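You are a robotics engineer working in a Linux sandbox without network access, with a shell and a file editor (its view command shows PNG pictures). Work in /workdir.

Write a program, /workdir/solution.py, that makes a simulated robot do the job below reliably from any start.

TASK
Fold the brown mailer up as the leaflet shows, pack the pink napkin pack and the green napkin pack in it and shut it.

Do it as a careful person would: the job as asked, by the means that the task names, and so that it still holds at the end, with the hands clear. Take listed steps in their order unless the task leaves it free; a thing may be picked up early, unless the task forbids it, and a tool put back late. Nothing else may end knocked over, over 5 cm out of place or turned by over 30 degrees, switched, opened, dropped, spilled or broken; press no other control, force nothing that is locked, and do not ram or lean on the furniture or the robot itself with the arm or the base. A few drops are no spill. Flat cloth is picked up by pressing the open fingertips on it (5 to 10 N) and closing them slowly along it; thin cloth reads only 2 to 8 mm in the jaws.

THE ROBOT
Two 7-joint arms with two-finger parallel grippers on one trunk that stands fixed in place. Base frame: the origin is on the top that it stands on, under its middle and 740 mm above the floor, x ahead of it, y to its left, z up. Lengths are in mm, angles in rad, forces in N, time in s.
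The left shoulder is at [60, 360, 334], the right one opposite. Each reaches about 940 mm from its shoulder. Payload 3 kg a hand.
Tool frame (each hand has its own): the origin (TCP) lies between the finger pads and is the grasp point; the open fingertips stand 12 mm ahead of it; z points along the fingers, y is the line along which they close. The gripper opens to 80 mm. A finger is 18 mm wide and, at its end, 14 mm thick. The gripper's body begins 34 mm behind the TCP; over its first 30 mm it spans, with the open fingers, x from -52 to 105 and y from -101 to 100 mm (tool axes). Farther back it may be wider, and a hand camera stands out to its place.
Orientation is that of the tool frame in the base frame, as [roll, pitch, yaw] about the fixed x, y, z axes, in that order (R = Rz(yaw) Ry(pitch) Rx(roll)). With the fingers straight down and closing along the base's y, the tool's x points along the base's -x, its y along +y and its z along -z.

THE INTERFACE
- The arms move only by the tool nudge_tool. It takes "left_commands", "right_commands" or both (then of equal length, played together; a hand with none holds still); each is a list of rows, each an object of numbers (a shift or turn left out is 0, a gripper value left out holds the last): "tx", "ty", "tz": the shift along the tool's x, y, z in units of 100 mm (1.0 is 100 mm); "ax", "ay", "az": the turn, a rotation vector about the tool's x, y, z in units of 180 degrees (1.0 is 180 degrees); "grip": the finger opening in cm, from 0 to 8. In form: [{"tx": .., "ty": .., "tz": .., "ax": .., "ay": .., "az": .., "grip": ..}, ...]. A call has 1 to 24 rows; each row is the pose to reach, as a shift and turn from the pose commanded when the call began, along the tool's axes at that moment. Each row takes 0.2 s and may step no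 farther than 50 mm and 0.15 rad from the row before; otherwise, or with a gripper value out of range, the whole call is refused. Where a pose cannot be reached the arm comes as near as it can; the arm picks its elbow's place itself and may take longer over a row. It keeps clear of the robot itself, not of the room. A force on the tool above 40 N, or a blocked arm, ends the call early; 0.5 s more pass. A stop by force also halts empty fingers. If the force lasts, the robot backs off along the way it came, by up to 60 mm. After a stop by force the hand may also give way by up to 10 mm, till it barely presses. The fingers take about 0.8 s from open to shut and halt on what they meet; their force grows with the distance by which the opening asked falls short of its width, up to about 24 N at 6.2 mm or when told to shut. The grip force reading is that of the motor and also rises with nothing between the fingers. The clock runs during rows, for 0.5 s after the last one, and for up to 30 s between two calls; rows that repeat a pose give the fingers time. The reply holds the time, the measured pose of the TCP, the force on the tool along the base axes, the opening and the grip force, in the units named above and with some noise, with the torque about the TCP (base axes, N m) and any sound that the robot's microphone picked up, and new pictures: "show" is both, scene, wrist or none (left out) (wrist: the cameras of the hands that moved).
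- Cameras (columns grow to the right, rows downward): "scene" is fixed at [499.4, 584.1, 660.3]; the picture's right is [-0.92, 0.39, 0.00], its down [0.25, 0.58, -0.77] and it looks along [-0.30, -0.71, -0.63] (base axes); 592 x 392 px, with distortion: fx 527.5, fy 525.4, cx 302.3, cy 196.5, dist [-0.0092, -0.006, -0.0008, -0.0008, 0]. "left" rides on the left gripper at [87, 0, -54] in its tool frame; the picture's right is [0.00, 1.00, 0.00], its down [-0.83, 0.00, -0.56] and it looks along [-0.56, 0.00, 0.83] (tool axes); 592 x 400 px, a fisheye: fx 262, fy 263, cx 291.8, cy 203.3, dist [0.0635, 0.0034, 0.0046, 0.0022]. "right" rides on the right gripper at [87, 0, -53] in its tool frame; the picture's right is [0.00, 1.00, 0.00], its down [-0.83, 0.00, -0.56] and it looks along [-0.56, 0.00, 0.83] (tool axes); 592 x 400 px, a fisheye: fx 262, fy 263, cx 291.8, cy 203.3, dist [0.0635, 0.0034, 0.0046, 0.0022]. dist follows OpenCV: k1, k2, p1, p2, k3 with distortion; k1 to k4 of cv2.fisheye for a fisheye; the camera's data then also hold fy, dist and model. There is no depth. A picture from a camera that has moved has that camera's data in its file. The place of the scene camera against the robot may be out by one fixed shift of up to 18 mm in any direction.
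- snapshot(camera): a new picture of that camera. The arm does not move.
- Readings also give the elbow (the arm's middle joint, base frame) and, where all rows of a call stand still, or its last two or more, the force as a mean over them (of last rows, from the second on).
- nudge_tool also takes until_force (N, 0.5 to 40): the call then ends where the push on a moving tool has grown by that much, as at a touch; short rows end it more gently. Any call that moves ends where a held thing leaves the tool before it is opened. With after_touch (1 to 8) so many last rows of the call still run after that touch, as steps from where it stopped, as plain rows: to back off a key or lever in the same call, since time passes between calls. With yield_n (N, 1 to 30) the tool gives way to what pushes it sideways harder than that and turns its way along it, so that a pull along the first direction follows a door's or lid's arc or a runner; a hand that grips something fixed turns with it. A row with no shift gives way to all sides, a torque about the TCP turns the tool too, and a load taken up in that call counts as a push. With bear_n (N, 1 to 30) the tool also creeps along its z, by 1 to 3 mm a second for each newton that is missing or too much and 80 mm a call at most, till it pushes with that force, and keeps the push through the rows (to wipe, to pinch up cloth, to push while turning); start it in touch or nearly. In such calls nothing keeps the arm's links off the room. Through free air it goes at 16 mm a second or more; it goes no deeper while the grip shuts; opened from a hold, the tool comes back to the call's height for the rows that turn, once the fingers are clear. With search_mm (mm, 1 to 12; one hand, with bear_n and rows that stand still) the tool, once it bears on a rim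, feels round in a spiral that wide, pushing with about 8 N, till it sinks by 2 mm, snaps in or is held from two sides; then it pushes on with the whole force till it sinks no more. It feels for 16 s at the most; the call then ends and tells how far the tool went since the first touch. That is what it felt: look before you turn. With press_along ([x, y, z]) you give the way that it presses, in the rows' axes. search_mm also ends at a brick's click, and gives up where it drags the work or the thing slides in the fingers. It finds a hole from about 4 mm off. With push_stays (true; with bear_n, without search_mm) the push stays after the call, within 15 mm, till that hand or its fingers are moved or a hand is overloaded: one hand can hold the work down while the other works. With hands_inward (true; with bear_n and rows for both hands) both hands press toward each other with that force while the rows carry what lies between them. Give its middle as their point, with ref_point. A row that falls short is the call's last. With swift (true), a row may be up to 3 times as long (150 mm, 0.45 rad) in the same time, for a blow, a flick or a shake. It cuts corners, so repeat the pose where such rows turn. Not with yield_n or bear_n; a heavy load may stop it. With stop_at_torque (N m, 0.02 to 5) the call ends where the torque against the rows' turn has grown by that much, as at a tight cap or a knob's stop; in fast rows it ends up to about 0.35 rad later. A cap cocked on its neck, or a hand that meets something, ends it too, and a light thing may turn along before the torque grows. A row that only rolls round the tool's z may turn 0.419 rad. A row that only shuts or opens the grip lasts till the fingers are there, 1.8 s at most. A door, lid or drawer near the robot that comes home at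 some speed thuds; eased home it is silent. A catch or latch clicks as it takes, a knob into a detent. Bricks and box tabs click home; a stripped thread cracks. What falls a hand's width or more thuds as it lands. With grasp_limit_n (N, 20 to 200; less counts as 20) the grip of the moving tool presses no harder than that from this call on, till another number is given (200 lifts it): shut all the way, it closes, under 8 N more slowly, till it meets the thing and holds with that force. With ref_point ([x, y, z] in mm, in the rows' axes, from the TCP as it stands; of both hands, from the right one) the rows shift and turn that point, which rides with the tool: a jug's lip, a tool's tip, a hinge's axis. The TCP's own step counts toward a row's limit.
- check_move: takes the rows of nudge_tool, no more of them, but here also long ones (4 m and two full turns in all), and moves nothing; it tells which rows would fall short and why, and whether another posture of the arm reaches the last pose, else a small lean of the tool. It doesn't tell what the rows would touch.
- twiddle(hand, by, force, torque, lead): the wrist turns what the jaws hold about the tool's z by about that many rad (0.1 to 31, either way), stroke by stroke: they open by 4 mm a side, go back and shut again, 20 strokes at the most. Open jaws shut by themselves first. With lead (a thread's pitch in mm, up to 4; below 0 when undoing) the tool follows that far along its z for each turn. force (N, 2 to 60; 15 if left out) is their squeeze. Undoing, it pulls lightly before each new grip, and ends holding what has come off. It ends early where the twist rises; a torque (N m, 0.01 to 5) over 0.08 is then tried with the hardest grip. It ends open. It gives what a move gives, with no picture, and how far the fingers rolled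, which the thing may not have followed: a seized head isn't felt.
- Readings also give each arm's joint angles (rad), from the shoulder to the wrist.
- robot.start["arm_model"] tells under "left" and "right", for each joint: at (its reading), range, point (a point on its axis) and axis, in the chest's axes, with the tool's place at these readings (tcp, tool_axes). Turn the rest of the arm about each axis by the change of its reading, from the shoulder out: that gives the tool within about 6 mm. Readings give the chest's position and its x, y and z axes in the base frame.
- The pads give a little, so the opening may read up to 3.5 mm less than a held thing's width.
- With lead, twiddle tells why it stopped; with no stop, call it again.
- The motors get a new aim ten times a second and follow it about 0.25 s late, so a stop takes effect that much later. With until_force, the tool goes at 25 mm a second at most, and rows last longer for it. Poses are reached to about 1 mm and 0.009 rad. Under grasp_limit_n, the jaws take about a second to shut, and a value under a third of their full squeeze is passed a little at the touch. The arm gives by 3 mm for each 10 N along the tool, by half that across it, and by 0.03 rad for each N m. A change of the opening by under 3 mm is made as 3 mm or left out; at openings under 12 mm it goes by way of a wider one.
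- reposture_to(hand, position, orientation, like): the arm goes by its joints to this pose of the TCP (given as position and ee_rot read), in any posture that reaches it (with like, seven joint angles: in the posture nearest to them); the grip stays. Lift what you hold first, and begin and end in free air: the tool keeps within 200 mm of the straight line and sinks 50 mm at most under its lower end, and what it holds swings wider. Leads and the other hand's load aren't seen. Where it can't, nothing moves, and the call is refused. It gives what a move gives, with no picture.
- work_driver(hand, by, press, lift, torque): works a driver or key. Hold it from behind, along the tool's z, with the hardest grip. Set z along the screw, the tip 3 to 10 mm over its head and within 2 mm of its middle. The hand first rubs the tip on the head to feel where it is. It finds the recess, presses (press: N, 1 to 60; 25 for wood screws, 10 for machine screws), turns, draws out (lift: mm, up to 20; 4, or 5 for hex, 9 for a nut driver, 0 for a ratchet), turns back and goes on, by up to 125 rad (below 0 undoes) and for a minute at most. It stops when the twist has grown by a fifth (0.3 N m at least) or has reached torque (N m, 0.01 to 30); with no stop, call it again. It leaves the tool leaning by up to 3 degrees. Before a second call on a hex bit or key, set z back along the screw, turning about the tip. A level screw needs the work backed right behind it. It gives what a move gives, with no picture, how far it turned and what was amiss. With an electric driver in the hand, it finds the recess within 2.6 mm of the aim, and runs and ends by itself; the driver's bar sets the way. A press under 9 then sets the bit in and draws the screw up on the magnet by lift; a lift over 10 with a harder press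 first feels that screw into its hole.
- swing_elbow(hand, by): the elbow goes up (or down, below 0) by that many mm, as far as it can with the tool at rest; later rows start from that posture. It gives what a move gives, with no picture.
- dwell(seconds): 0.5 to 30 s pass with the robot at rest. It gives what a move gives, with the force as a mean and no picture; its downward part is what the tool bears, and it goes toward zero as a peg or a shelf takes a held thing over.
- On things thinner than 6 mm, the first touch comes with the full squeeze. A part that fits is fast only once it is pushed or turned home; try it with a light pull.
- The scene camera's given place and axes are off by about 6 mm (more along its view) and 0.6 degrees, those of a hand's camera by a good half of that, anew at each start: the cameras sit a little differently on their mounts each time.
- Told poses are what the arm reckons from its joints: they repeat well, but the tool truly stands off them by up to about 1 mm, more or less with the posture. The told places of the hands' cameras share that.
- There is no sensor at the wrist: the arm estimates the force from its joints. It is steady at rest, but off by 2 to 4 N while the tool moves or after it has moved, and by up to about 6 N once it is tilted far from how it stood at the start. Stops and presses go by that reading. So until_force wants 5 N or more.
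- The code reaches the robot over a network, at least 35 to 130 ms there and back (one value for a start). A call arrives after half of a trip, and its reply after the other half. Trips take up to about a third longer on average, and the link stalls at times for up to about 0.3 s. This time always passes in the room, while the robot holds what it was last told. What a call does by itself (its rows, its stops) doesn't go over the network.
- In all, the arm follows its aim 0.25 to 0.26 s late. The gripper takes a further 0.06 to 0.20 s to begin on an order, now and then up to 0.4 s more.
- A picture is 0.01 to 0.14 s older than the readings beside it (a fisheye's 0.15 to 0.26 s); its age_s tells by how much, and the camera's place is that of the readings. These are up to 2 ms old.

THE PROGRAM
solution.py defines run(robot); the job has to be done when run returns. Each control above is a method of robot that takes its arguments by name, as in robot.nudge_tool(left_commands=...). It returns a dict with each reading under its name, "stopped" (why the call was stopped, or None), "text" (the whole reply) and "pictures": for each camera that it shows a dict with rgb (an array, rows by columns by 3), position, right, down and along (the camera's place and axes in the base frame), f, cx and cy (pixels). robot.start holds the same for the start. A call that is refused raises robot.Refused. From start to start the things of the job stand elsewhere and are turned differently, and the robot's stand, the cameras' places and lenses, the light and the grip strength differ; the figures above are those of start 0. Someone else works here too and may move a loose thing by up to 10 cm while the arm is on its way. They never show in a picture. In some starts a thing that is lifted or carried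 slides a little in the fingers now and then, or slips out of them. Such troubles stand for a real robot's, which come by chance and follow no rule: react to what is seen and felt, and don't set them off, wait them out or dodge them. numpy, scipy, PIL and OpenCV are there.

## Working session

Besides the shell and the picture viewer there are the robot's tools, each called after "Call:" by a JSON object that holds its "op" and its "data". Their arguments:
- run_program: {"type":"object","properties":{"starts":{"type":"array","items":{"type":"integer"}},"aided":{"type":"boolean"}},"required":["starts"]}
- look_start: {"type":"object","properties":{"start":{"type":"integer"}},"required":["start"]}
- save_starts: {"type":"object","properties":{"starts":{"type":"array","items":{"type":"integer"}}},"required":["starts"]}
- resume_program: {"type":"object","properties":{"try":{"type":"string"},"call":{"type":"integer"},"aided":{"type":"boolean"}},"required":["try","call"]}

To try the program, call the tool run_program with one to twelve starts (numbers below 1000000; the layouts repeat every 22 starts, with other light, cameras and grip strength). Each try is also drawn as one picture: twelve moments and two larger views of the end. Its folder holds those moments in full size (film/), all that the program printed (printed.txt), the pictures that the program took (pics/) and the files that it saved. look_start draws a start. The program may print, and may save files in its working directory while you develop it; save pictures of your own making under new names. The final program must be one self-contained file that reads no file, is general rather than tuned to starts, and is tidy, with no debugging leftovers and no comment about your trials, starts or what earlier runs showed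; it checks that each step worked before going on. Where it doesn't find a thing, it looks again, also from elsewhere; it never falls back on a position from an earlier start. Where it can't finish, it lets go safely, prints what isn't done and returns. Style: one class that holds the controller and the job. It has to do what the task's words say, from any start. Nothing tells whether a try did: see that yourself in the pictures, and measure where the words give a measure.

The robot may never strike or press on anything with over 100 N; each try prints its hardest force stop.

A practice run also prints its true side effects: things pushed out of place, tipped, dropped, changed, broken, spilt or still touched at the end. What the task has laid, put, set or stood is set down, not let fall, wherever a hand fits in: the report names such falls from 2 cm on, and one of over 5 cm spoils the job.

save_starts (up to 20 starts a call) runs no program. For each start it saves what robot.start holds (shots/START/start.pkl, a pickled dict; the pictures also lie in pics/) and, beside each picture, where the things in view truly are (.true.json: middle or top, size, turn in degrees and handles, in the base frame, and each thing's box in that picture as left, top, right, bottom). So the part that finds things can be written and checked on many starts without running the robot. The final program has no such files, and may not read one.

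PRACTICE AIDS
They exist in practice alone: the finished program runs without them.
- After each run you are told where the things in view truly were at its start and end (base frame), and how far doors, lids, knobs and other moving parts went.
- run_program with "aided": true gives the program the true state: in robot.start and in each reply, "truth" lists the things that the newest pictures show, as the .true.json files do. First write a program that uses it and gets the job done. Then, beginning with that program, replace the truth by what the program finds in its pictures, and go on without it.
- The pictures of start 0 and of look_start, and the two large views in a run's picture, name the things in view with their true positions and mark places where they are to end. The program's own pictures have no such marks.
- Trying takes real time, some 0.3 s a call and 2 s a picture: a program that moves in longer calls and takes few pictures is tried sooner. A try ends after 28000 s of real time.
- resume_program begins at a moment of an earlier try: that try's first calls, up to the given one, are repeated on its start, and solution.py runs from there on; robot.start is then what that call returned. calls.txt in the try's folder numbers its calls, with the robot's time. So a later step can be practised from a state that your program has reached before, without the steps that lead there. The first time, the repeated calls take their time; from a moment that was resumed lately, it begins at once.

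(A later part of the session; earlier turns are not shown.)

View /workdir/v/m0.png

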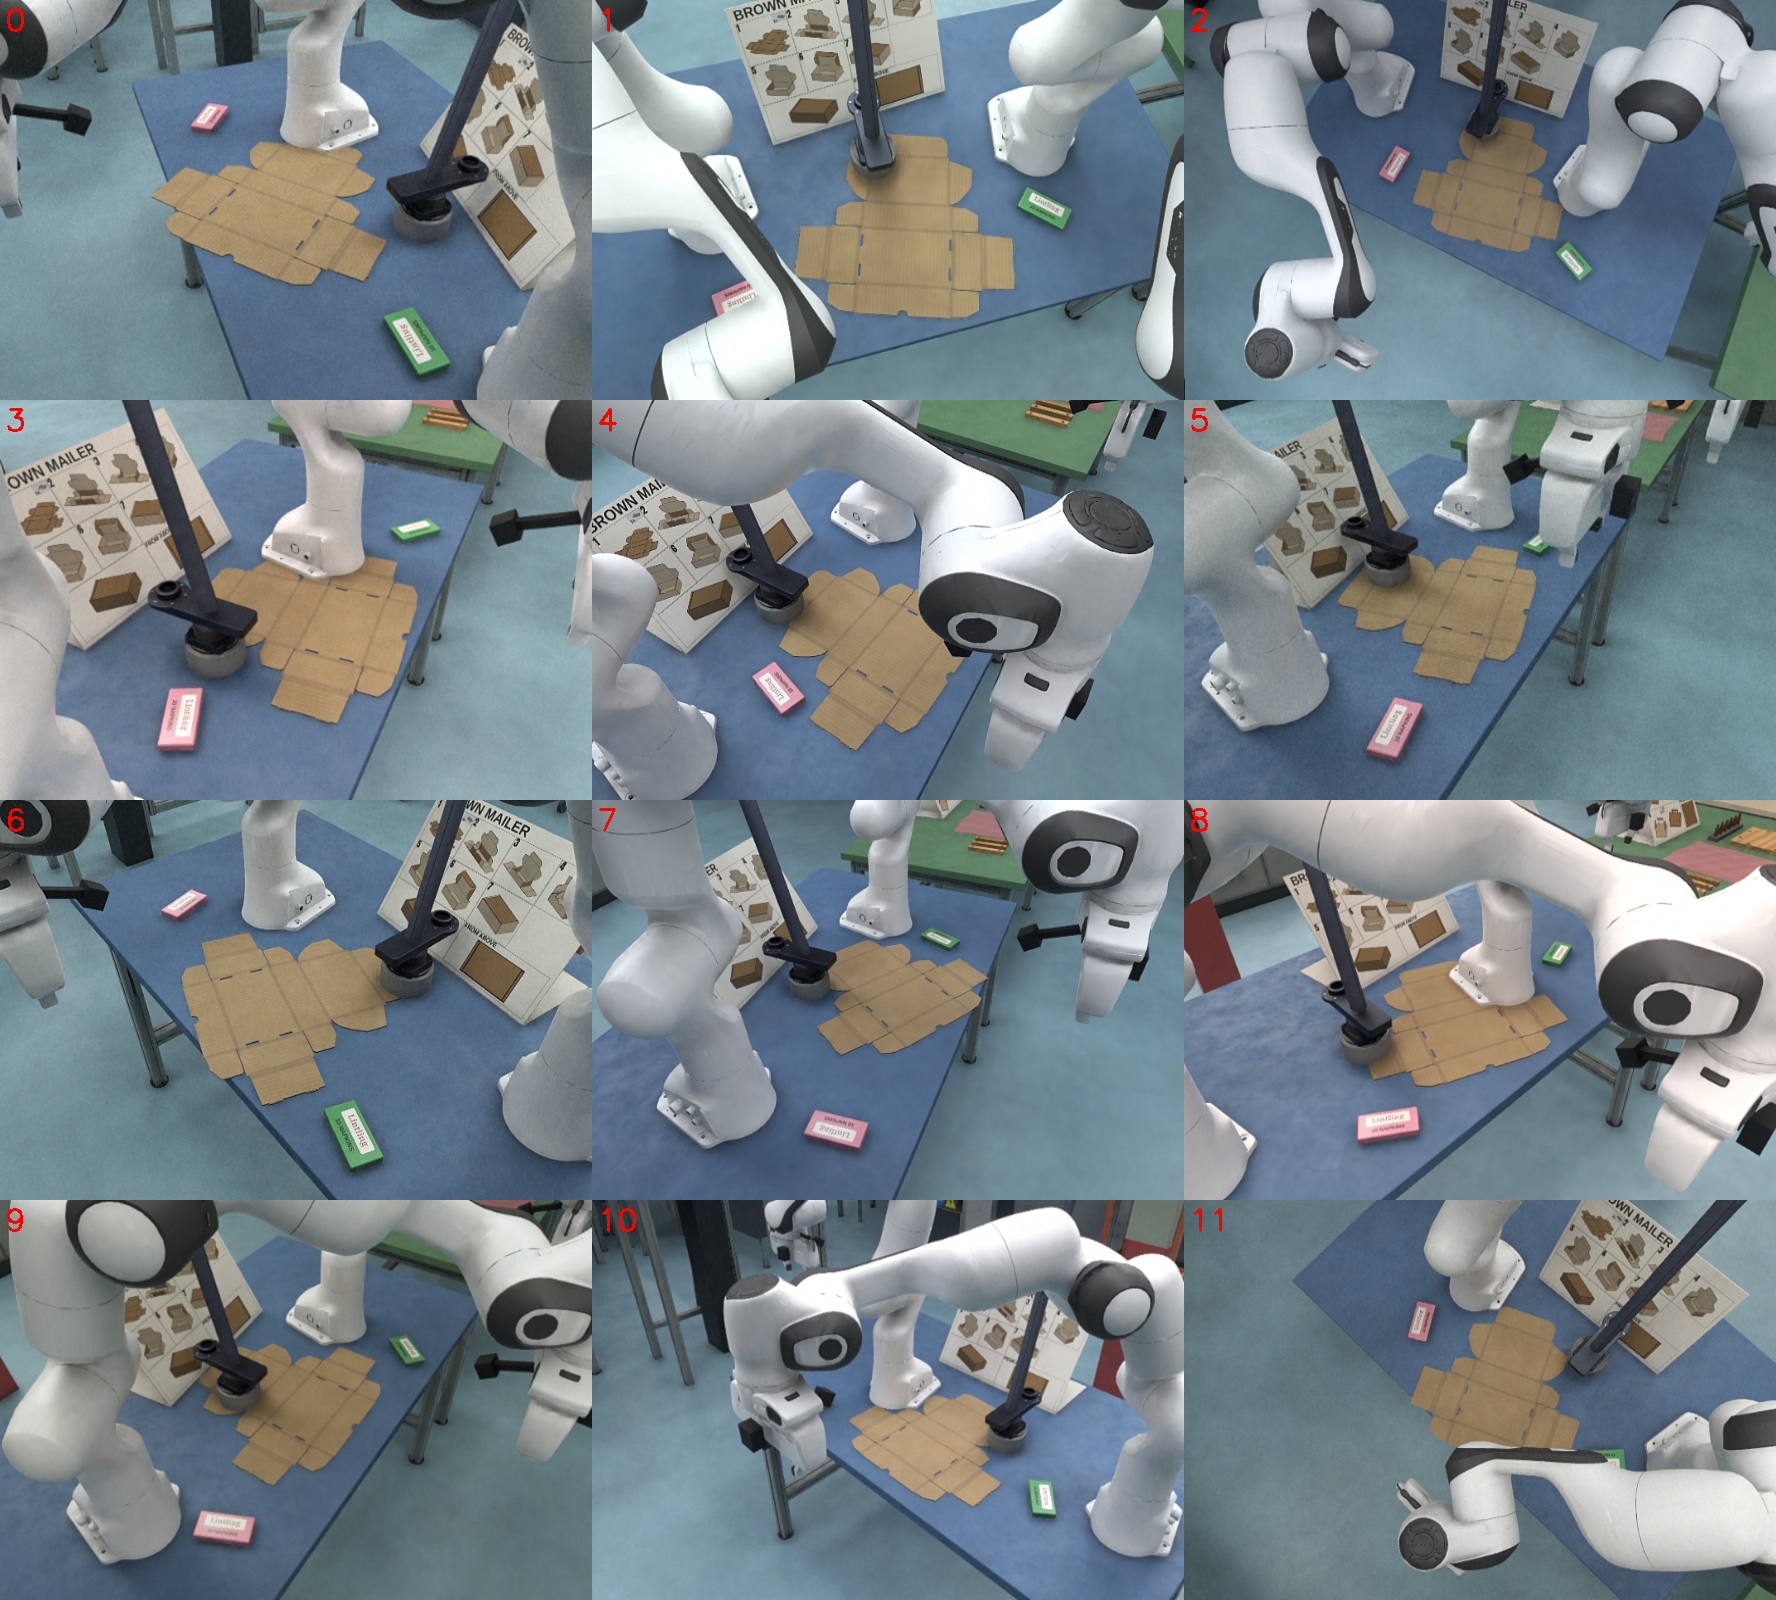

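View /workdir/v/m1.png

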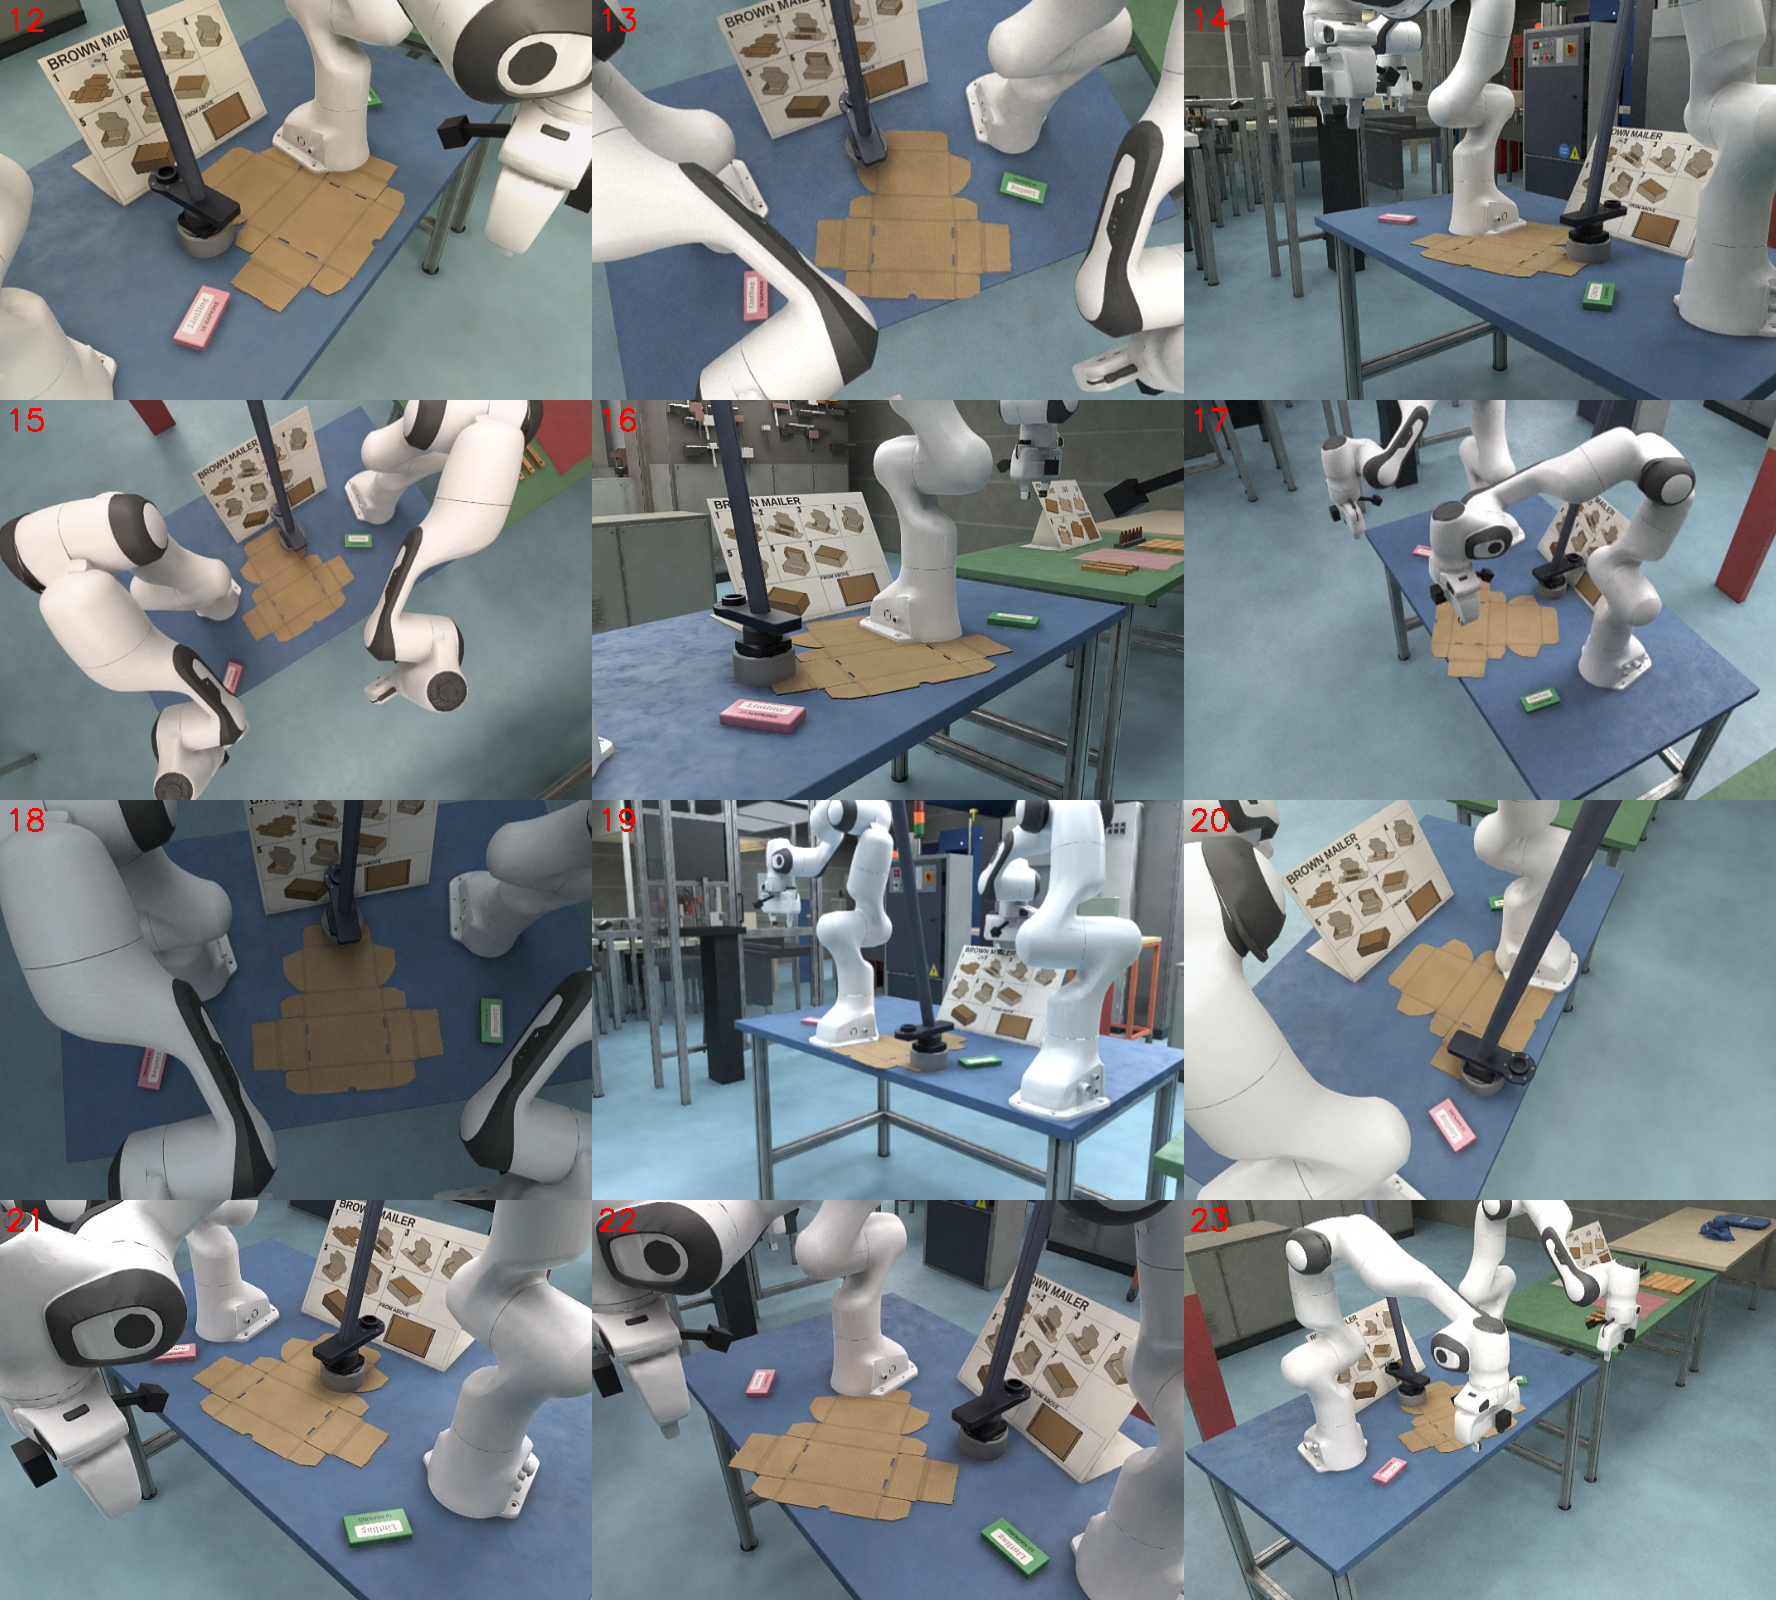

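```bash
cd /workdir; python3 -c "
import json,glob,pickle
for s in range(24):
    T={}
    for c in ['scene','right','left']:
        for t in json.load(open(f'shots/{s}/pics/000_{c}.true.json'))['things']:
            T[t['name']]=t
    d=pickle.load(open(f'shots/{s}/start.pkl','rb'))
    print(s, 'L',d['left_position'],'R',d['right_position'], 'chest', d['chest position'], 'cam', d['pictures']['scene']['position'])
    for n,t in T.items():
        if 'moves' not in t: print('    ',n,t.get('centre',t.get('top')),t['size'],t['yaw'])
    print('    ',[n[13:] for n,t in T.items() if 'moves' in t])
"
```

```text
0 L [613.7, -33.3, 250.0] R [71.6, -779.6, 328.8] chest [0.1, 0.0, 334.1] cam [499.4 584.1 660.3]
     brown mailer [261.0, -123.0, 2.0] [196.0, 118.0, 3.0] 129.0
     pink napkin pack [261.0, -488.0, 8.0] [105.0, 52.0, 16.0] -128.0
     brown mailer inside [258.0, -126.0, 3.0] [152.0, 91.0] 129.0
     green napkin pack [152.0, 217.0, 8.0] [105.0, 52.0, 16.0] -92.0
     ['left front ear', 'front wall', 'left wall top', 'left outer wall', 'left inner wall', 'right front ear']
1 L [644.1, 272.1, 297.5] R [530.3, -241.0, 257.9] chest [-0.1, -0.1, 334.1] cam [ 557.  -104.5 1033.4]
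     brown mailer [234.0, 10.0, 2.0] [196.0, 118.0, 3.0] 72.0
     pink napkin pack [235.0, -324.0, 8.0] [105.0, 52.0, 16.0] -79.0
     brown mailer inside [231.0, 11.0, 3.0] [152.0, 91.0] 72.0
     green napkin pack [207.0, 324.0, 8.0] [105.0, 52.0, 16.0] 45.0
     ['left front ear', 'front wall', 'left wall top', 'left outer wall', 'left inner wall', 'right front ear']
2 L [81.1, 779.9, 270.3] R [666.1, -7.2, 283.0] chest [-0.1, -0.1, 334.0] cam [ 463.6  234.  1159. ]
     brown mailer [218.0, 119.0, 2.0] [196.0, 118.0, 3.0] 102.0
     pink napkin pack [235.0, -192.0, 8.0] [105.0, 52.0, 16.0] -1.0
     brown mailer inside [214.0, 118.0, 3.0] [152.0, 91.0] 102.0
     green napkin pack [258.0, 416.0, 8.0] [105.0, 52.0, 16.0] -114.0
     wooden rail [200.0, 1125.0, 8.0] [144.0, 20.0, 16.0] -180.0
     ['left front ear']
3 L [69.0, 779.7, 270.2] R [485.4, 0.2, 286.9] chest [0.1, -0.0, 333.9] cam [ 398.4 -495.   632.9]
     brown mailer [165.0, 172.0, 2.0] [196.0, 118.0, 3.0] 96.0
     pink napkin pack [28.0, -138.0, 8.0] [105.0, 52.0, 16.0] -63.0
     brown mailer inside [161.0, 172.0, 3.0] [152.0, 91.0] 96.0
     green napkin pack [198.0, 529.0, 8.0] [105.0, 52.0, 16.0] 50.0
     ['left front ear', 'front wall', 'left inner wall', 'left wall top', 'left outer wall']
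4 L [514.9, 430.4, 314.3] R [543.7, -132.9, 281.0] chest [-0.1, -0.1, 333.8] cam [ 543.  -434.1  778.2]
     brown mailer [282.0, 36.0, 2.0] [196.0, 118.0, 3.0] 86.0
     pink napkin pack [128.0, -163.0, 8.0] [105.0, 52.0, 16.0] 162.0
     brown mailer inside [278.0, 36.0, 3.0] [152.0, 91.0] 86.0
     green napkin pack [313.0, 378.0, 8.0] [105.0, 52.0, 16.0] 153.0
     ['left front ear', 'front wall', 'left wall top', 'left outer wall', 'left inner wall', 'right front ear', 'right inner wall', 'right wall top']
5 L [582.8, 266.7, 328.1] R [485.0, -173.1, 336.9] chest [-0.1, -0.1, 333.9] cam [ 637.3 -670.5  642.7]
     brown mailer [220.0, 10.0, 2.0] [196.0, 118.0, 3.0] 105.0
     pink napkin pack [277.0, -331.0, 8.0] [105.0, 52.0, 16.0] 103.0
     brown mailer inside [216.0, 9.0, 3.0] [152.0, 91.0] 105.0
     green napkin pack [250.0, 300.0, 8.0] [105.0, 52.0, 16.0] 82.0
     ['left front ear', 'left inner wall', 'left wall top', 'left outer wall', 'front wall']
6 L [601.0, -74.4, 294.9] R [74.2, -779.9, 329.7] chest [-0.0, 0.0, 334.0] cam [638.9 478.2 700.2]
     brown mailer [270.0, -132.0, 2.0] [196.0, 118.0, 3.0] 72.0
     pink napkin pack [210.0, -502.0, 8.0] [105.0, 52.0, 16.0] -161.0
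     brown mailer inside [266.0, -131.0, 3.0] [152.0, 91.0] 72.0
     green napkin pack [319.0, 191.0, 8.0] [105.0, 52.0, 16.0] 71.0
     ['right front ear', 'front wall', 'right wall top', 'right outer wall', 'right inner wall']
7 L [583.0, 325.3, 260.7] R [595.2, -158.4, 293.4] chest [0.0, 0.0, 333.9] cam [ 524.7 -691.2  693.1]
     brown mailer [247.0, 45.0, 2.0] [196.0, 118.0, 3.0] 59.0
     pink napkin pack [261.0, -336.0, 8.0] [105.0, 52.0, 16.0] -173.0
     brown mailer inside [244.0, 47.0, 3.0] [152.0, 91.0] 59.0
     green napkin pack [236.0, 326.0, 8.0] [105.0, 52.0, 16.0] 162.0
     ['right inner wall', 'right wall top', 'right front ear', 'right outer wall', 'front wall', 'left front ear']
8 L [68.4, 779.8, 257.8] R [634.6, 37.1, 258.9] chest [-0.1, -0.0, 334.1] cam [ 684.1 -332.5  670.2]
     brown mailer [116.0, 182.0, 2.0] [196.0, 118.0, 3.0] 69.0
     pink napkin pack [199.0, -88.0, 8.0] [105.0, 52.0, 16.0] 57.0
     brown mailer inside [112.0, 183.0, 3.0] [152.0, 91.0] 69.0
     green napkin pack [59.0, 566.0, 8.0] [105.0, 52.0, 16.0] -71.0
     []
9 L [515.0, 431.1, 311.8] R [601.9, -25.6, 291.1] chest [0.1, 0.0, 333.9] cam [ 565.7 -561.2  778.8]
     brown mailer [161.0, 62.0, 2.0] [196.0, 118.0, 3.0] 91.0
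     pink napkin pack [200.0, -284.0, 8.0] [105.0, 52.0, 16.0] 26.0
     brown mailer inside [157.0, 62.0, 3.0] [152.0, 91.0] 91.0
     green napkin pack [259.0, 357.0, 8.0] [105.0, 52.0, 16.0] -39.0
     []
10 L [645.4, -16.4, 338.8] R [69.1, -779.5, 266.1] chest [0.1, -0.0, 334.0] cam [959.3 579.7 904.4]
     brown mailer [187.0, -137.0, 2.0] [196.0, 118.0, 3.0] 89.0
     pink napkin pack [271.0, -468.0, 8.0] [105.0, 52.0, 16.0] -173.0
     brown mailer inside [183.0, -137.0, 3.0] [152.0, 91.0] 89.0
     green napkin pack [116.0, 183.0, 8.0] [105.0, 52.0, 16.0] 38.0
     []
11 L [526.5, 6.6, 231.8] R [139.5, -772.3, 320.6] chest [-0.1, -0.1, 334.1] cam [3.8590e+02 1.1000e+00 1.1081e+03]
     brown mailer [277.0, -81.0, 2.0] [196.0, 118.0, 3.0] 114.0
     pink napkin pack [235.0, -394.0, 8.0] [105.0, 52.0, 16.0] -150.0
     brown mailer inside [273.0, -82.0, 3.0] [152.0, 91.0] 114.0
     green napkin pack [172.0, 212.0, 8.0] [105.0, 52.0, 16.0] -45.0
     ['front wall', 'left front ear', 'right front ear', 'left outer wall', 'left wall top', 'right outer wall', 'left inner wall', 'right wall top', 'right inner wall', 'back wall', 'left back ear', 'right back ear']
12 L [68.6, 779.8, 272.5] R [484.0, 34.0, 321.7] chest [0.0, -0.1, 333.9] cam [ 501.9 -398.7  702.3]
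     brown mailer [151.0, 169.0, 2.0] [196.0, 118.0, 3.0] 92.0
     pink napkin pack [118.0, -133.0, 8.0] [105.0, 52.0, 16.0] 108.0
     brown mailer inside [147.0, 168.0, 3.0] [152.0, 91.0] 92.0
     green napkin pack [-2.0, 585.0, 8.0] [105.0, 52.0, 16.0] 142.0
     ['left front ear', 'front wall']
13 L [581.0, 250.9, 240.0] R [517.1, -204.7, 328.2] chest [0.2, 0.2, 334.0] cam [ 430.1  -98.3 1010.6]
     brown mailer [255.0, 24.0, 2.0] [196.0, 118.0, 3.0] 69.0
     pink napkin pack [242.0, -340.0, 8.0] [105.0, 52.0, 16.0] 165.0
     brown mailer inside [251.0, 25.0, 3.0] [152.0, 91.0] 69.0
     green napkin pack [218.0, 317.0, 8.0] [105.0, 52.0, 16.0] -127.0
     ['right front ear', 'right inner wall', 'right wall top', 'right outer wall', 'left front ear', 'front wall', 'right back ear']
14 L [557.7, -51.1, 340.0] R [69.7, -779.7, 315.2] chest [0.1, -0.1, 334.1] cam [921.4 788.7 409.7]
     brown mailer [145.0, -165.0, 2.0] [196.0, 118.0, 3.0] 109.0
     pink napkin pack [186.0, -568.0, 8.0] [105.0, 52.0, 16.0] 120.0
     brown mailer inside [141.0, -166.0, 3.0] [152.0, 91.0] 109.0
     green napkin pack [168.0, 175.0, 8.0] [105.0, 52.0, 16.0] -144.0
     []
15 L [548.4, 5.2, 285.6] R [452.6, -496.6, 242.7] chest [0.2, 0.1, 334.0] cam [ 352.3 -156.3 1077.4]
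     brown mailer [204.0, -94.0, 2.0] [196.0, 118.0, 3.0] 91.0
     pink napkin pack [328.0, -456.0, 8.0] [105.0, 52.0, 16.0] 131.0
     brown mailer inside [200.0, -94.0, 3.0] [152.0, 91.0] 91.0
     green napkin pack [139.0, 217.0, 8.0] [105.0, 52.0, 16.0] 58.0
     ['right front ear', 'front wall', 'left inner wall', 'left front ear', 'left wall top', 'left outer wall', 'right outer wall']
16 L [68.9, 780.0, 264.5] R [637.1, 22.5, 240.0] chest [-0.0, 0.1, 334.1] cam [ 705.8 -470.9  342.1]
     brown mailer [119.0, 187.0, 2.0] [196.0, 118.0, 3.0] 67.0
     pink napkin pack [136.0, -99.0, 8.0] [105.0, 52.0, 16.0] 26.0
     brown mailer inside [115.0, 188.0, 3.0] [152.0, 91.0] 67.0
     green napkin pack [164.0, 530.0, 8.0] [105.0, 52.0, 16.0] 17.0
     []
17 L [480.3, 222.7, 333.2] R [571.4, -310.5, 270.2] chest [0.0, 0.1, 334.1] cam [ 865.7 1084.  1256.7]
     brown mailer [320.0, 0.0, 2.0] [196.0, 118.0, 3.0] 58.0
     pink napkin pack [292.0, -387.0, 8.0] [105.0, 52.0, 16.0] -48.0
     brown mailer inside [317.0, 2.0, 3.0] [152.0, 91.0] 58.0
     green napkin pack [293.0, 370.0, 8.0] [105.0, 52.0, 16.0] 172.0
     ['right inner wall', 'right wall top', 'right outer wall', 'right front ear', 'right back ear', 'left front ear', 'front wall', 'right lid wing', 'back wall']
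18 L [582.6, 118.9, 281.0] R [536.1, -320.7, 315.3] chest [0.1, -0.1, 334.1] cam [ 405.7 -162.4 1092.4]
     brown mailer [273.0, -32.0, 2.0] [196.0, 118.0, 3.0] 86.0
     pink napkin pack [264.0, -484.0, 8.0] [105.0, 52.0, 16.0] -18.0
     brown mailer inside [269.0, -32.0, 3.0] [152.0, 91.0] 86.0
     green napkin pack [283.0, 312.0, 8.0] [105.0, 52.0, 16.0] -13.0
     ['right front ear', 'front wall', 'left front ear', 'right wall top', 'right inner wall', 'right outer wall', 'left inner wall', 'left wall top', 'left outer wall']
19 L [69.3, 779.5, 341.0] R [480.2, 70.3, 259.8] chest [-0.1, 0.0, 334.0] cam [-1011.2  -875.3   433. ]
     brown mailer [14.0, 196.0, 2.0] [196.0, 118.0, 3.0] -96.0
     pink napkin pack [77.0, 591.0, 8.0] [105.0, 52.0, 16.0] 104.0
     brown mailer inside [18.0, 196.0, 3.0] [152.0, 91.0] -96.0
     green napkin pack [101.0, -89.0, 8.0] [105.0, 52.0, 16.0] 155.0
     mailer leaflet [460.0, 88.0, 133.0] [420.0, 193.0, 265.0] -92.0
     ['tuck flap', 'right lid wing', 'lid', 'left lid wing']
20 L [574.2, -27.3, 285.5] R [69.2, -779.7, 287.9] chest [0.1, -0.0, 333.9] cam [-195.4  393.1  888.7]
     brown mailer [57.0, -189.0, 2.0] [196.0, 118.0, 3.0] -93.0
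     pink napkin pack [8.0, 134.0, 8.0] [105.0, 52.0, 16.0] -28.0
     brown mailer inside [61.0, -189.0, 3.0] [152.0, 91.0] -93.0
     green napkin pack [181.0, -534.0, 8.0] [105.0, 52.0, 16.0] 34.0
     mailer leaflet [475.0, -311.0, 133.0] [420.0, 193.0, 265.0] -100.0
     ['tuck flap', 'left lid wing']
21 L [586.9, 134.4, 256.5] R [516.4, -299.7, 232.8] chest [0.1, 0.0, 334.1] cam [667.  548.4 688.8]
     brown mailer [153.0, -26.0, 2.0] [196.0, 118.0, 3.0] 100.0
     pink napkin pack [224.0, -338.0, 8.0] [105.0, 52.0, 16.0] 144.0
     brown mailer inside [149.0, -27.0, 3.0] [152.0, 91.0] 100.0
     green napkin pack [251.0, 305.0, 8.0] [105.0, 52.0, 16.0] -35.0
     ['left front ear', 'left inner wall', 'left wall top', 'left outer wall', 'right front ear']
22 L [555.4, -67.1, 302.1] R [71.4, -780.5, 244.1] chest [-0.2, -0.1, 334.1] cam [618.7 505.7 653.5]
     brown mailer [261.0, -123.0, 2.0] [196.0, 118.0, 3.0] 129.0
     pink napkin pack [261.0, -488.0, 8.0] [105.0, 52.0, 16.0] -128.0
     brown mailer inside [258.0, -126.0, 3.0] [152.0, 91.0] 129.0
     green napkin pack [152.0, 217.0, 8.0] [105.0, 52.0, 16.0] -92.0
     ['left front ear', 'front wall', 'left outer wall', 'left wall top', 'left inner wall', 'right front ear']
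23 L [589.2, 342.1, 241.8] R [583.1, -297.7, 267.5] chest [-0.2, 0.1, 333.9] cam [ 1208.7 -1087.6   995.9]
     brown mailer [234.0, 10.0, 2.0] [196.0, 118.0, 3.0] 72.0
     pink napkin pack [235.0, -324.0, 8.0] [105.0, 52.0, 16.0] -79.0
     green napkin pack [207.0, 324.0, 8.0] [105.0, 52.0, 16.0] 45.0
     ['right inner wall', 'right front ear', 'right wall top', 'left front ear', 'right outer wall']
```

```bash
cd /workdir; python3 -c "import mujoco; print(mujoco.__version__)"; python3 -c "
import importlib.metadata as m
print(sorted((d.metadata['Name'],d.version) for d in m.distributions()))"; which gcc g++ cc clang; python3 - <<'E'
import json,numpy as np
# all parts in mailer frame
for s in range(24):
    T={}
    for c in ['scene','right','left']:
        for t in json.load(open(f'shots/{s}/pics/000_{c}.true.json'))['things']:
            T[t['name']]=t
    if s not in (11,17,19,20,18): continue
    m=T['brown mailer'];a=np.radians(m['yaw']);R=np.array([[np.cos(a),-np.sin(a),0],[np.sin(a),np.cos(a),0],[0,0,1]]);c=np.array(m['centre']);c[2]=0
    print(s)
    for n,t in sorted(T.items()):
        if 'moves' in t:
            f=lambda p:np.round(R.T@(np.array(p)-c),1)
            print('  ',n[13:].ljust(18),'c',f(t['centre']),'piv',f(t['pivot']),'ax',np.round(R.T@t['axis'],1),[f(h) for h in t.get('handles',[])],t['shut_open'])
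E
```

```text
3.10.0
[('PyOpenGL', '3.1.10'), ('absl-py', '2.2.2'), ('etils', '1.12.0'), ('fsspec', '2024.12.0'), ('glfw', '2.10.0'), ('importlib_resources', '6.4.4'), ('mujoco', '3.10.0'), ('numpy', '2.3.5'), ('opencv-python-headless', '4.12.0.88'), ('pillow', '12.3.0'), ('scipy', '1.16.1'), ('typing_extensions', '4.15.0'), ('zipp', '3.21.0')]
11
   back wall          c [ 1.  88.2  2. ] piv [ 1.  58.7  2. ] ax [ 1. -0.  0.] [] [90.0, 0.0]
   front wall         c [ -0.1 -88.6   2. ] piv [ -0.  -59.1   2. ] ax [-1.  0.  0.] [] [90.0, 0.0]
   left back ear      c [-119.4   88.2    2. ] piv [-93.6  89.8   2. ] ax [0. 1. 0.] [array([-140.8,   84.6,    2. ])] [90.0, 0.0]
   left front ear     c [-121.5  -86.     2. ] piv [-95.4 -88.9   2. ] ax [0. 1. 0.] [array([-141.8,  -82.5,    2. ])] [90.0, 0.0]
   left inner wall    c [-193.     1.6    2. ] piv [-163.5    1.6    2. ] ax [0. 1. 0.] [array([-214. ,    1.2,    2. ])] [90.0, 0.0]
   left outer wall    c [-127.6    1.     2. ] piv [-98.1   1.    2. ] ax [0. 1. 0.] [] [90.0, 0.0]
   left wall top      c [-160.3    1.3    2. ] piv [-157.2    1.     2. ] ax [0. 1. 0.] [] [90.0, 0.0]
   right back ear     c [122.8  86.5   2. ] piv [96.3 88.5  2. ] ax [-0. -1.  0.] [array([142.7,  82. ,   2. ])] [90.0, 0.0]
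   right front ear    c [120.8 -87.7   2. ] piv [ 94.5 -90.2   2. ] ax [-0. -1.  0.] [array([142.1, -84.1,   2. ])] [90.0, 0.0]
   right inner wall   c [193.   -1.6   2. ] piv [164.8  -1.1   2. ] ax [-0. -1.  0.] [array([214.9,  -1.6,   2. ])] [90.0, 0.0]
   right outer wall   c [128.5  -1.4   2. ] piv [99.4 -0.5  2. ] ax [-0. -1.  0.] [] [90.0, 0.0]
   right wall top     c [161.6  -0.8   2. ] piv [158.1  -1.4   2. ] ax [-0. -1.  0.] [] [90.0, 0.0]
17
   back wall          c [-1.3 88.8  2. ] piv [-0.2 58.8  2. ] ax [1. 0. 0.] [] [90.0, 0.0]
   front wall         c [  0.7 -88.    2. ] piv [  0.2 -58.8   2. ] ax [-1. -0.  0.] [] [90.0, 0.0]
   left front ear     c [-120.5  -88.3    2. ] piv [-94.8 -89.9   2. ] ax [-0.  1.  0.] [array([-141.5,  -84.9,    2. ])] [90.0, 0.0]
   right back ear     c [120.5  88.3   2. ] piv [93.9 89.3  2. ] ax [ 0. -1.  0.] [array([140.7,  84.4,   2. ])] [90.0, 0.0]
   right front ear    c [121.5 -86.8   2. ] piv [ 95.6 -88.8   2. ] ax [ 0. -1.  0.] [array([142.1, -82.2,   2. ])] [90.0, 0.0]
   right inner wall   c [192.6   1.3   2. ] piv [164.3   1.3   2. ] ax [ 0. -1.  0.] [array([213.7,   1.5,   2. ])] [90.0, 0.0]
   right lid wing     c [107.1 177.8   2. ] piv [ 85.3 174.8   2. ] ax [ 0. -1.  0.] [array([128. , 189.6,   2. ])] [90.0, 0.0]
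   right outer wall   c [127.9   0.9   2. ] piv [98.3  1.3  2. ] ax [ 0. -1.  0.] [] [90.0, 0.0]
   right wall top     c [160.7   1.4   2. ] piv [157.1   1.5   2. ] ax [ 0. -1.  0.] [] [90.0, 0.0]
18
   front wall         c [  0.2 -88.2   2. ] piv [  0.1 -59.1   2. ] ax [-1.  0.  0.] [] [90.0, 0.0]
   left front ear     c [-121.2  -87.7    2. ] piv [-95.  -89.8   2. ] ax [0. 1. 0.] [array([-142.5,  -83.1,    2. ])] [90.0, 0.0]
   left inner wall    c [-193.4   -0.5    2. ] piv [-164.4   -0.5    2. ] ax [0. 1. 0.] [array([-214.5,    0. ,    2. ])] [90.0, 0.0]
   left outer wall    c [-128.3    0.     2. ] piv [-98.2   0.1   2. ] ax [0. 1. 0.] [] [90.0, 0.0]
   left wall top      c [-161.4   -0.3    2. ] piv [-157.4    0.     2. ] ax [0. 1. 0.] [] [90.0, 0.0]
   right front ear    c [120.4 -87.8   2. ] piv [ 94.5 -89.6   2. ] ax [-0. -1.  0.] [array([142.2, -83.3,   2. ])] [90.0, 0.0]
   right inner wall   c [193.5  -0.5   2. ] piv [164.4  -0.5   2. ] ax [-0. -1.  0.] [array([214.5,  -0. ,   2. ])] [90.0, 0.0]
   right outer wall   c [128.3  -0.    2. ] piv [98.2 -0.1  2. ] ax [-0. -1.  0.] [] [90.0, 0.0]
   right wall top     c [160.4  -0.8   2. ] piv [157.4  -0.    2. ] ax [-0. -1.  0.] [] [90.0, 0.0]
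19
   left lid wing      c [-108.1  176.7    2. ] piv [-86.7 173.9   2. ] ax [0. 1. 0.] [array([-128.5,  189.6,    2. ])] [90.0, 0.0]
   lid                c [  0.7 175.    2. ] piv [ -0.3 117.6   2. ] ax [ 1. -0.  0.] [] [90.0, 0.0]
   right lid wing     c [109.2 176.4   2. ] piv [ 87.4 173.1   2. ] ax [-0. -1.  0.] [array([129. , 188.5,   2. ])] [90.0, 0.0]
   tuck flap          c [  1.  258.5   2. ] piv [  0.7 232.3   2. ] ax [ 1. -0.  0.] [array([1.000e-01, 2.765e+02, 2.000e+00])] [90.0, 0.0]
20
   left lid wing      c [-107.4  177.6    2. ] piv [-85.3 174.8   2. ] ax [0. 1. 0.] [array([-127.1,  189.6,    2. ])] [90.0, 0.0]
   tuck flap          c [  1.5 258.4   2. ] piv [  1.8 232.4   2. ] ax [ 1. -0.  0.] [array([  2.5, 276.5,   2. ])] [90.0, 0.0]which: no gcc in (/usr/local/sbin:/usr/local/bin:/usr/sbin:/usr/bin:/sbin:/bin)
which: no g++ in (/usr/local/sbin:/usr/local/bin:/usr/sbin:/usr/bin:/sbin:/bin)
which: no cc in (/usr/local/sbin:/usr/local/bin:/usr/sbin:/usr/bin:/sbin:/bin)
which: no clang in (/usr/local/sbin:/usr/local/bin:/usr/sbin:/usr/bin:/sbin:/bin)
```

Call:
{"op": "look_start", "data": {"start": 19}}

```text
time_s: 0.0
left_position: [69.3, 779.5, 341.0]
left_ee_rot: [3.142, 0.0, 3.141]
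left_contact_force: [0.0, 0.0, 0.0]
left_wrist_torque: [0.0, 0.0, 0.0]
left_gripper_width: 79.9
left_grip_force: 0.2
left_joint angles: [-1.525, -0.394, -0.023, 2.459, -0.009, 1.079, -1.541]
left_elbow: [56.1, 314.9, 657.0]
right_position: [480.2, 70.3, 259.8]
right_ee_rot: [-3.14, 0.0, 3.14]
right_contact_force: [0.0, 0.0, 0.0]
right_wrist_torque: [0.0, 0.0, 0.0]
right_gripper_width: 79.9
right_grip_force: 0.1
right_joint angles: [0.721, 0.234, 0.082, 1.957, -0.024, 0.953, 0.815]
right_elbow: [171.0, -254.1, 622.1]
chest position: [-0.1, 0.0, 334.0]
chest axes: [[1.0, -0.0002, 0.0], [0.0002, 1.0, 0.0], [0.0, 0.0, 1.0]]
pictures: runs/003_start19/pics/000_scene.png, runs/003_start19/pics/000_right.png, runs/003_start19/pics/000_left.png
```

View /workdir/runs/003_start19/pics/000_scene.png

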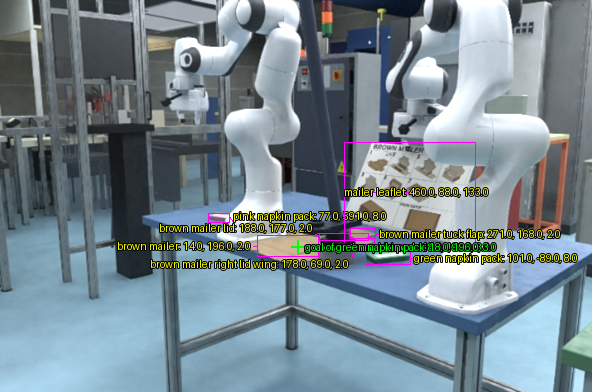

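```bash
cd /workdir; python3 -c "
import cv2, numpy as np
a=cv2.imread('shots/20/pics/000_scene.png'); b=cv2.imread('shots/3/pics/000_scene.png')
cv2.imwrite('v/a.png',np.vstack([cv2.resize(x,None,fx=2,fy=2,interpolation=cv2.INTER_CUBIC) for x in (a,b)]))
"
```

```text
(no output)
```

View /workdir/v/a.png

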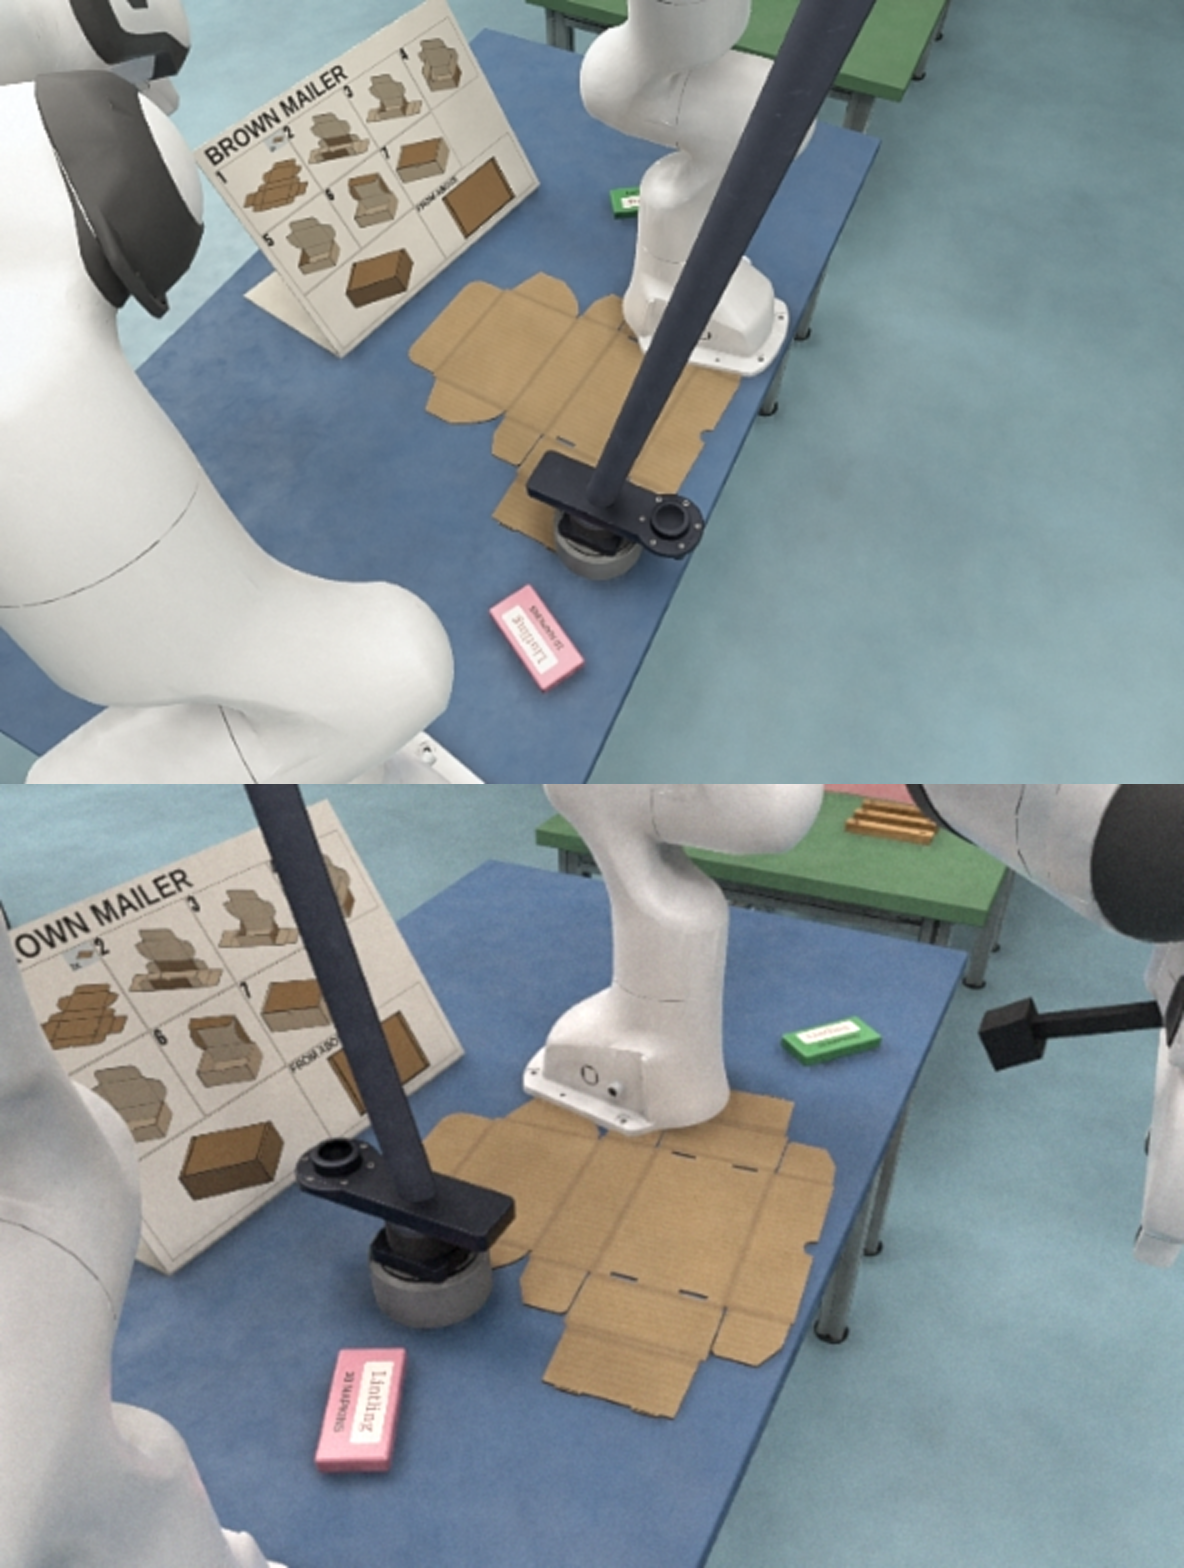

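```bash
mkdir -p /workdir/dev && cd /workdir/dev && cat > lib0.py <<'E'
import numpy as np, cv2, pickle, time
from scipy.spatial.transform import Rotation as Rot
np.set_printoptions(precision=1, suppress=True, linewidth=200)
def unit(v):
    v=np.asarray(v,float); return v/np.linalg.norm(v)
def frame(z,x):
    z=unit(z); x=np.asarray(x,float); x=unit(x-z*(x@z)); return np.column_stack([x,np.cross(z,x),z])
def rotv(v): return Rot.from_rotvec(v).as_matrix()
def Rz(d): return rotv([0,0,np.radians(d)])
class Bot:
    def __init__(s,robot):
        s.r=robot; s.last=robot.start; s.cmd={}
        for h in ('left','right'): s.cmd[h]=s.meas(h)
        s.truth={}; s.note(robot.start)
    def note(s,rep):
        for t in rep.get('truth',[]) or []: s.truth[t['name']]=t
    def meas(s,h):
        return np.array(s.last[h+'_position'],float),Rot.from_euler('xyz',s.last[h+'_ee_rot']).as_matrix()
    def take(s,rep):
        s.last={**s.last,**rep}; s.note(rep); return rep
    def rows(s,h,poses):
        p0,R0=s.cmd[h]; out=[]
        for q in poses:
            t=R0.T@(q[0]-p0)/100; a=Rot.from_matrix(R0.T@q[1]).as_rotvec()/np.pi
            row=dict(tx=t[0],ty=t[1],tz=t[2],ax=a[0],ay=a[1],az=a[2])
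            if len(q)>2 and q[2] is not None: row['grip']=q[2]/10
            out.append({k:float(v) for k,v in row.items()})
        return out
    def play(s,paths,**kw):
        n=max(len(p) for p in paths.values())
        paths={h:list(p)+[p[-1]]*(n-len(p)) for h,p in paths.items()}
        show=kw.pop('show',None)
        for i in range(0,n,24):
            a={h+'_commands':s.rows(h,p[i:i+24]) for h,p in paths.items()}
            if show and i+24>=n: a['show']=show
            rep=s.take(s.r.nudge_tool(**a,**kw))
            if rep['stopped']:
                print('STOP',rep['stopped'])
                for h in paths: s.cmd[h]=s.meas(h)
                return rep
            for h,p in paths.items(): s.cmd[h]=p[i:i+24][-1][:2]
        return rep
    def line(s,a,b,step=40,turn=.13,grip=None):
        w=Rot.from_matrix(a[1].T@b[1]).as_rotvec()
        n=int(max(1,np.ceil(np.linalg.norm(b[0]-a[0])/step),np.ceil(np.linalg.norm(w)/turn)))
        return [(a[0]+(b[0]-a[0])*k/n,a[1]@rotv(w*k/n),grip) for k in range(1,n+1)]
    def go(s,h,p,R=None,step=40,grip=None,**kw):
        R=s.cmd[h][1] if R is None else R
        return s.play({h:s.line(s.cmd[h],(np.array(p,float),R),step,grip=grip)},**kw)
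    def state(s,h,tag=''):
        L=s.last; p,R=s.meas(h)
        print(tag,h,'t',L['time_s'],'p',p,'err',p-s.cmd[h][0],'rerr %.1f'%np.degrees(np.linalg.norm(Rot.from_matrix(R.T@s.cmd[h][1]).as_rotvec())),'F',L[h+'_contact_force'],'w',L[h+'_gripper_width'],'q',L[h+'_joint angles'])
E
cat > e1.py <<'E'
def run(robot):
    b=Bot(robot)
    D=frame([0,0,-1],[-1,0,0])
    h='left'
    rep=b.go(h,[500,-27,400],D); print(rep['text']); print([k for k in rep])
    b.go(h,[330,-200,400],D); b.state(h)
    R=Rz(-10)@frame([0.3,0,-1],[-1,0,0])
    rep=b.go(h,[330,-230,300],R,show='both'); b.state(h); print(rep['text']); print(rep.get('truth'))
    R=Rz(-10)@frame([0.6,0,-1],[-1,0,0])
    rep=b.go(h,[350,-200,230],R,show='wrist'); b.state(h)
    rep=b.go(h,[370,-290,230],R,show='wrist'); b.state(h)
    rep=b.go(h,[350,-290,150],R,show='wrist'); b.state(h)
    rep=robot.snapshot(camera='right'); print(rep['text'], rep.get('truth'))
    rep=robot.check_move(left_commands=[dict(tz=-9)]); print(rep)
E
cat lib0.py e1.py > ../solution.py
```

```text
(no output)
```

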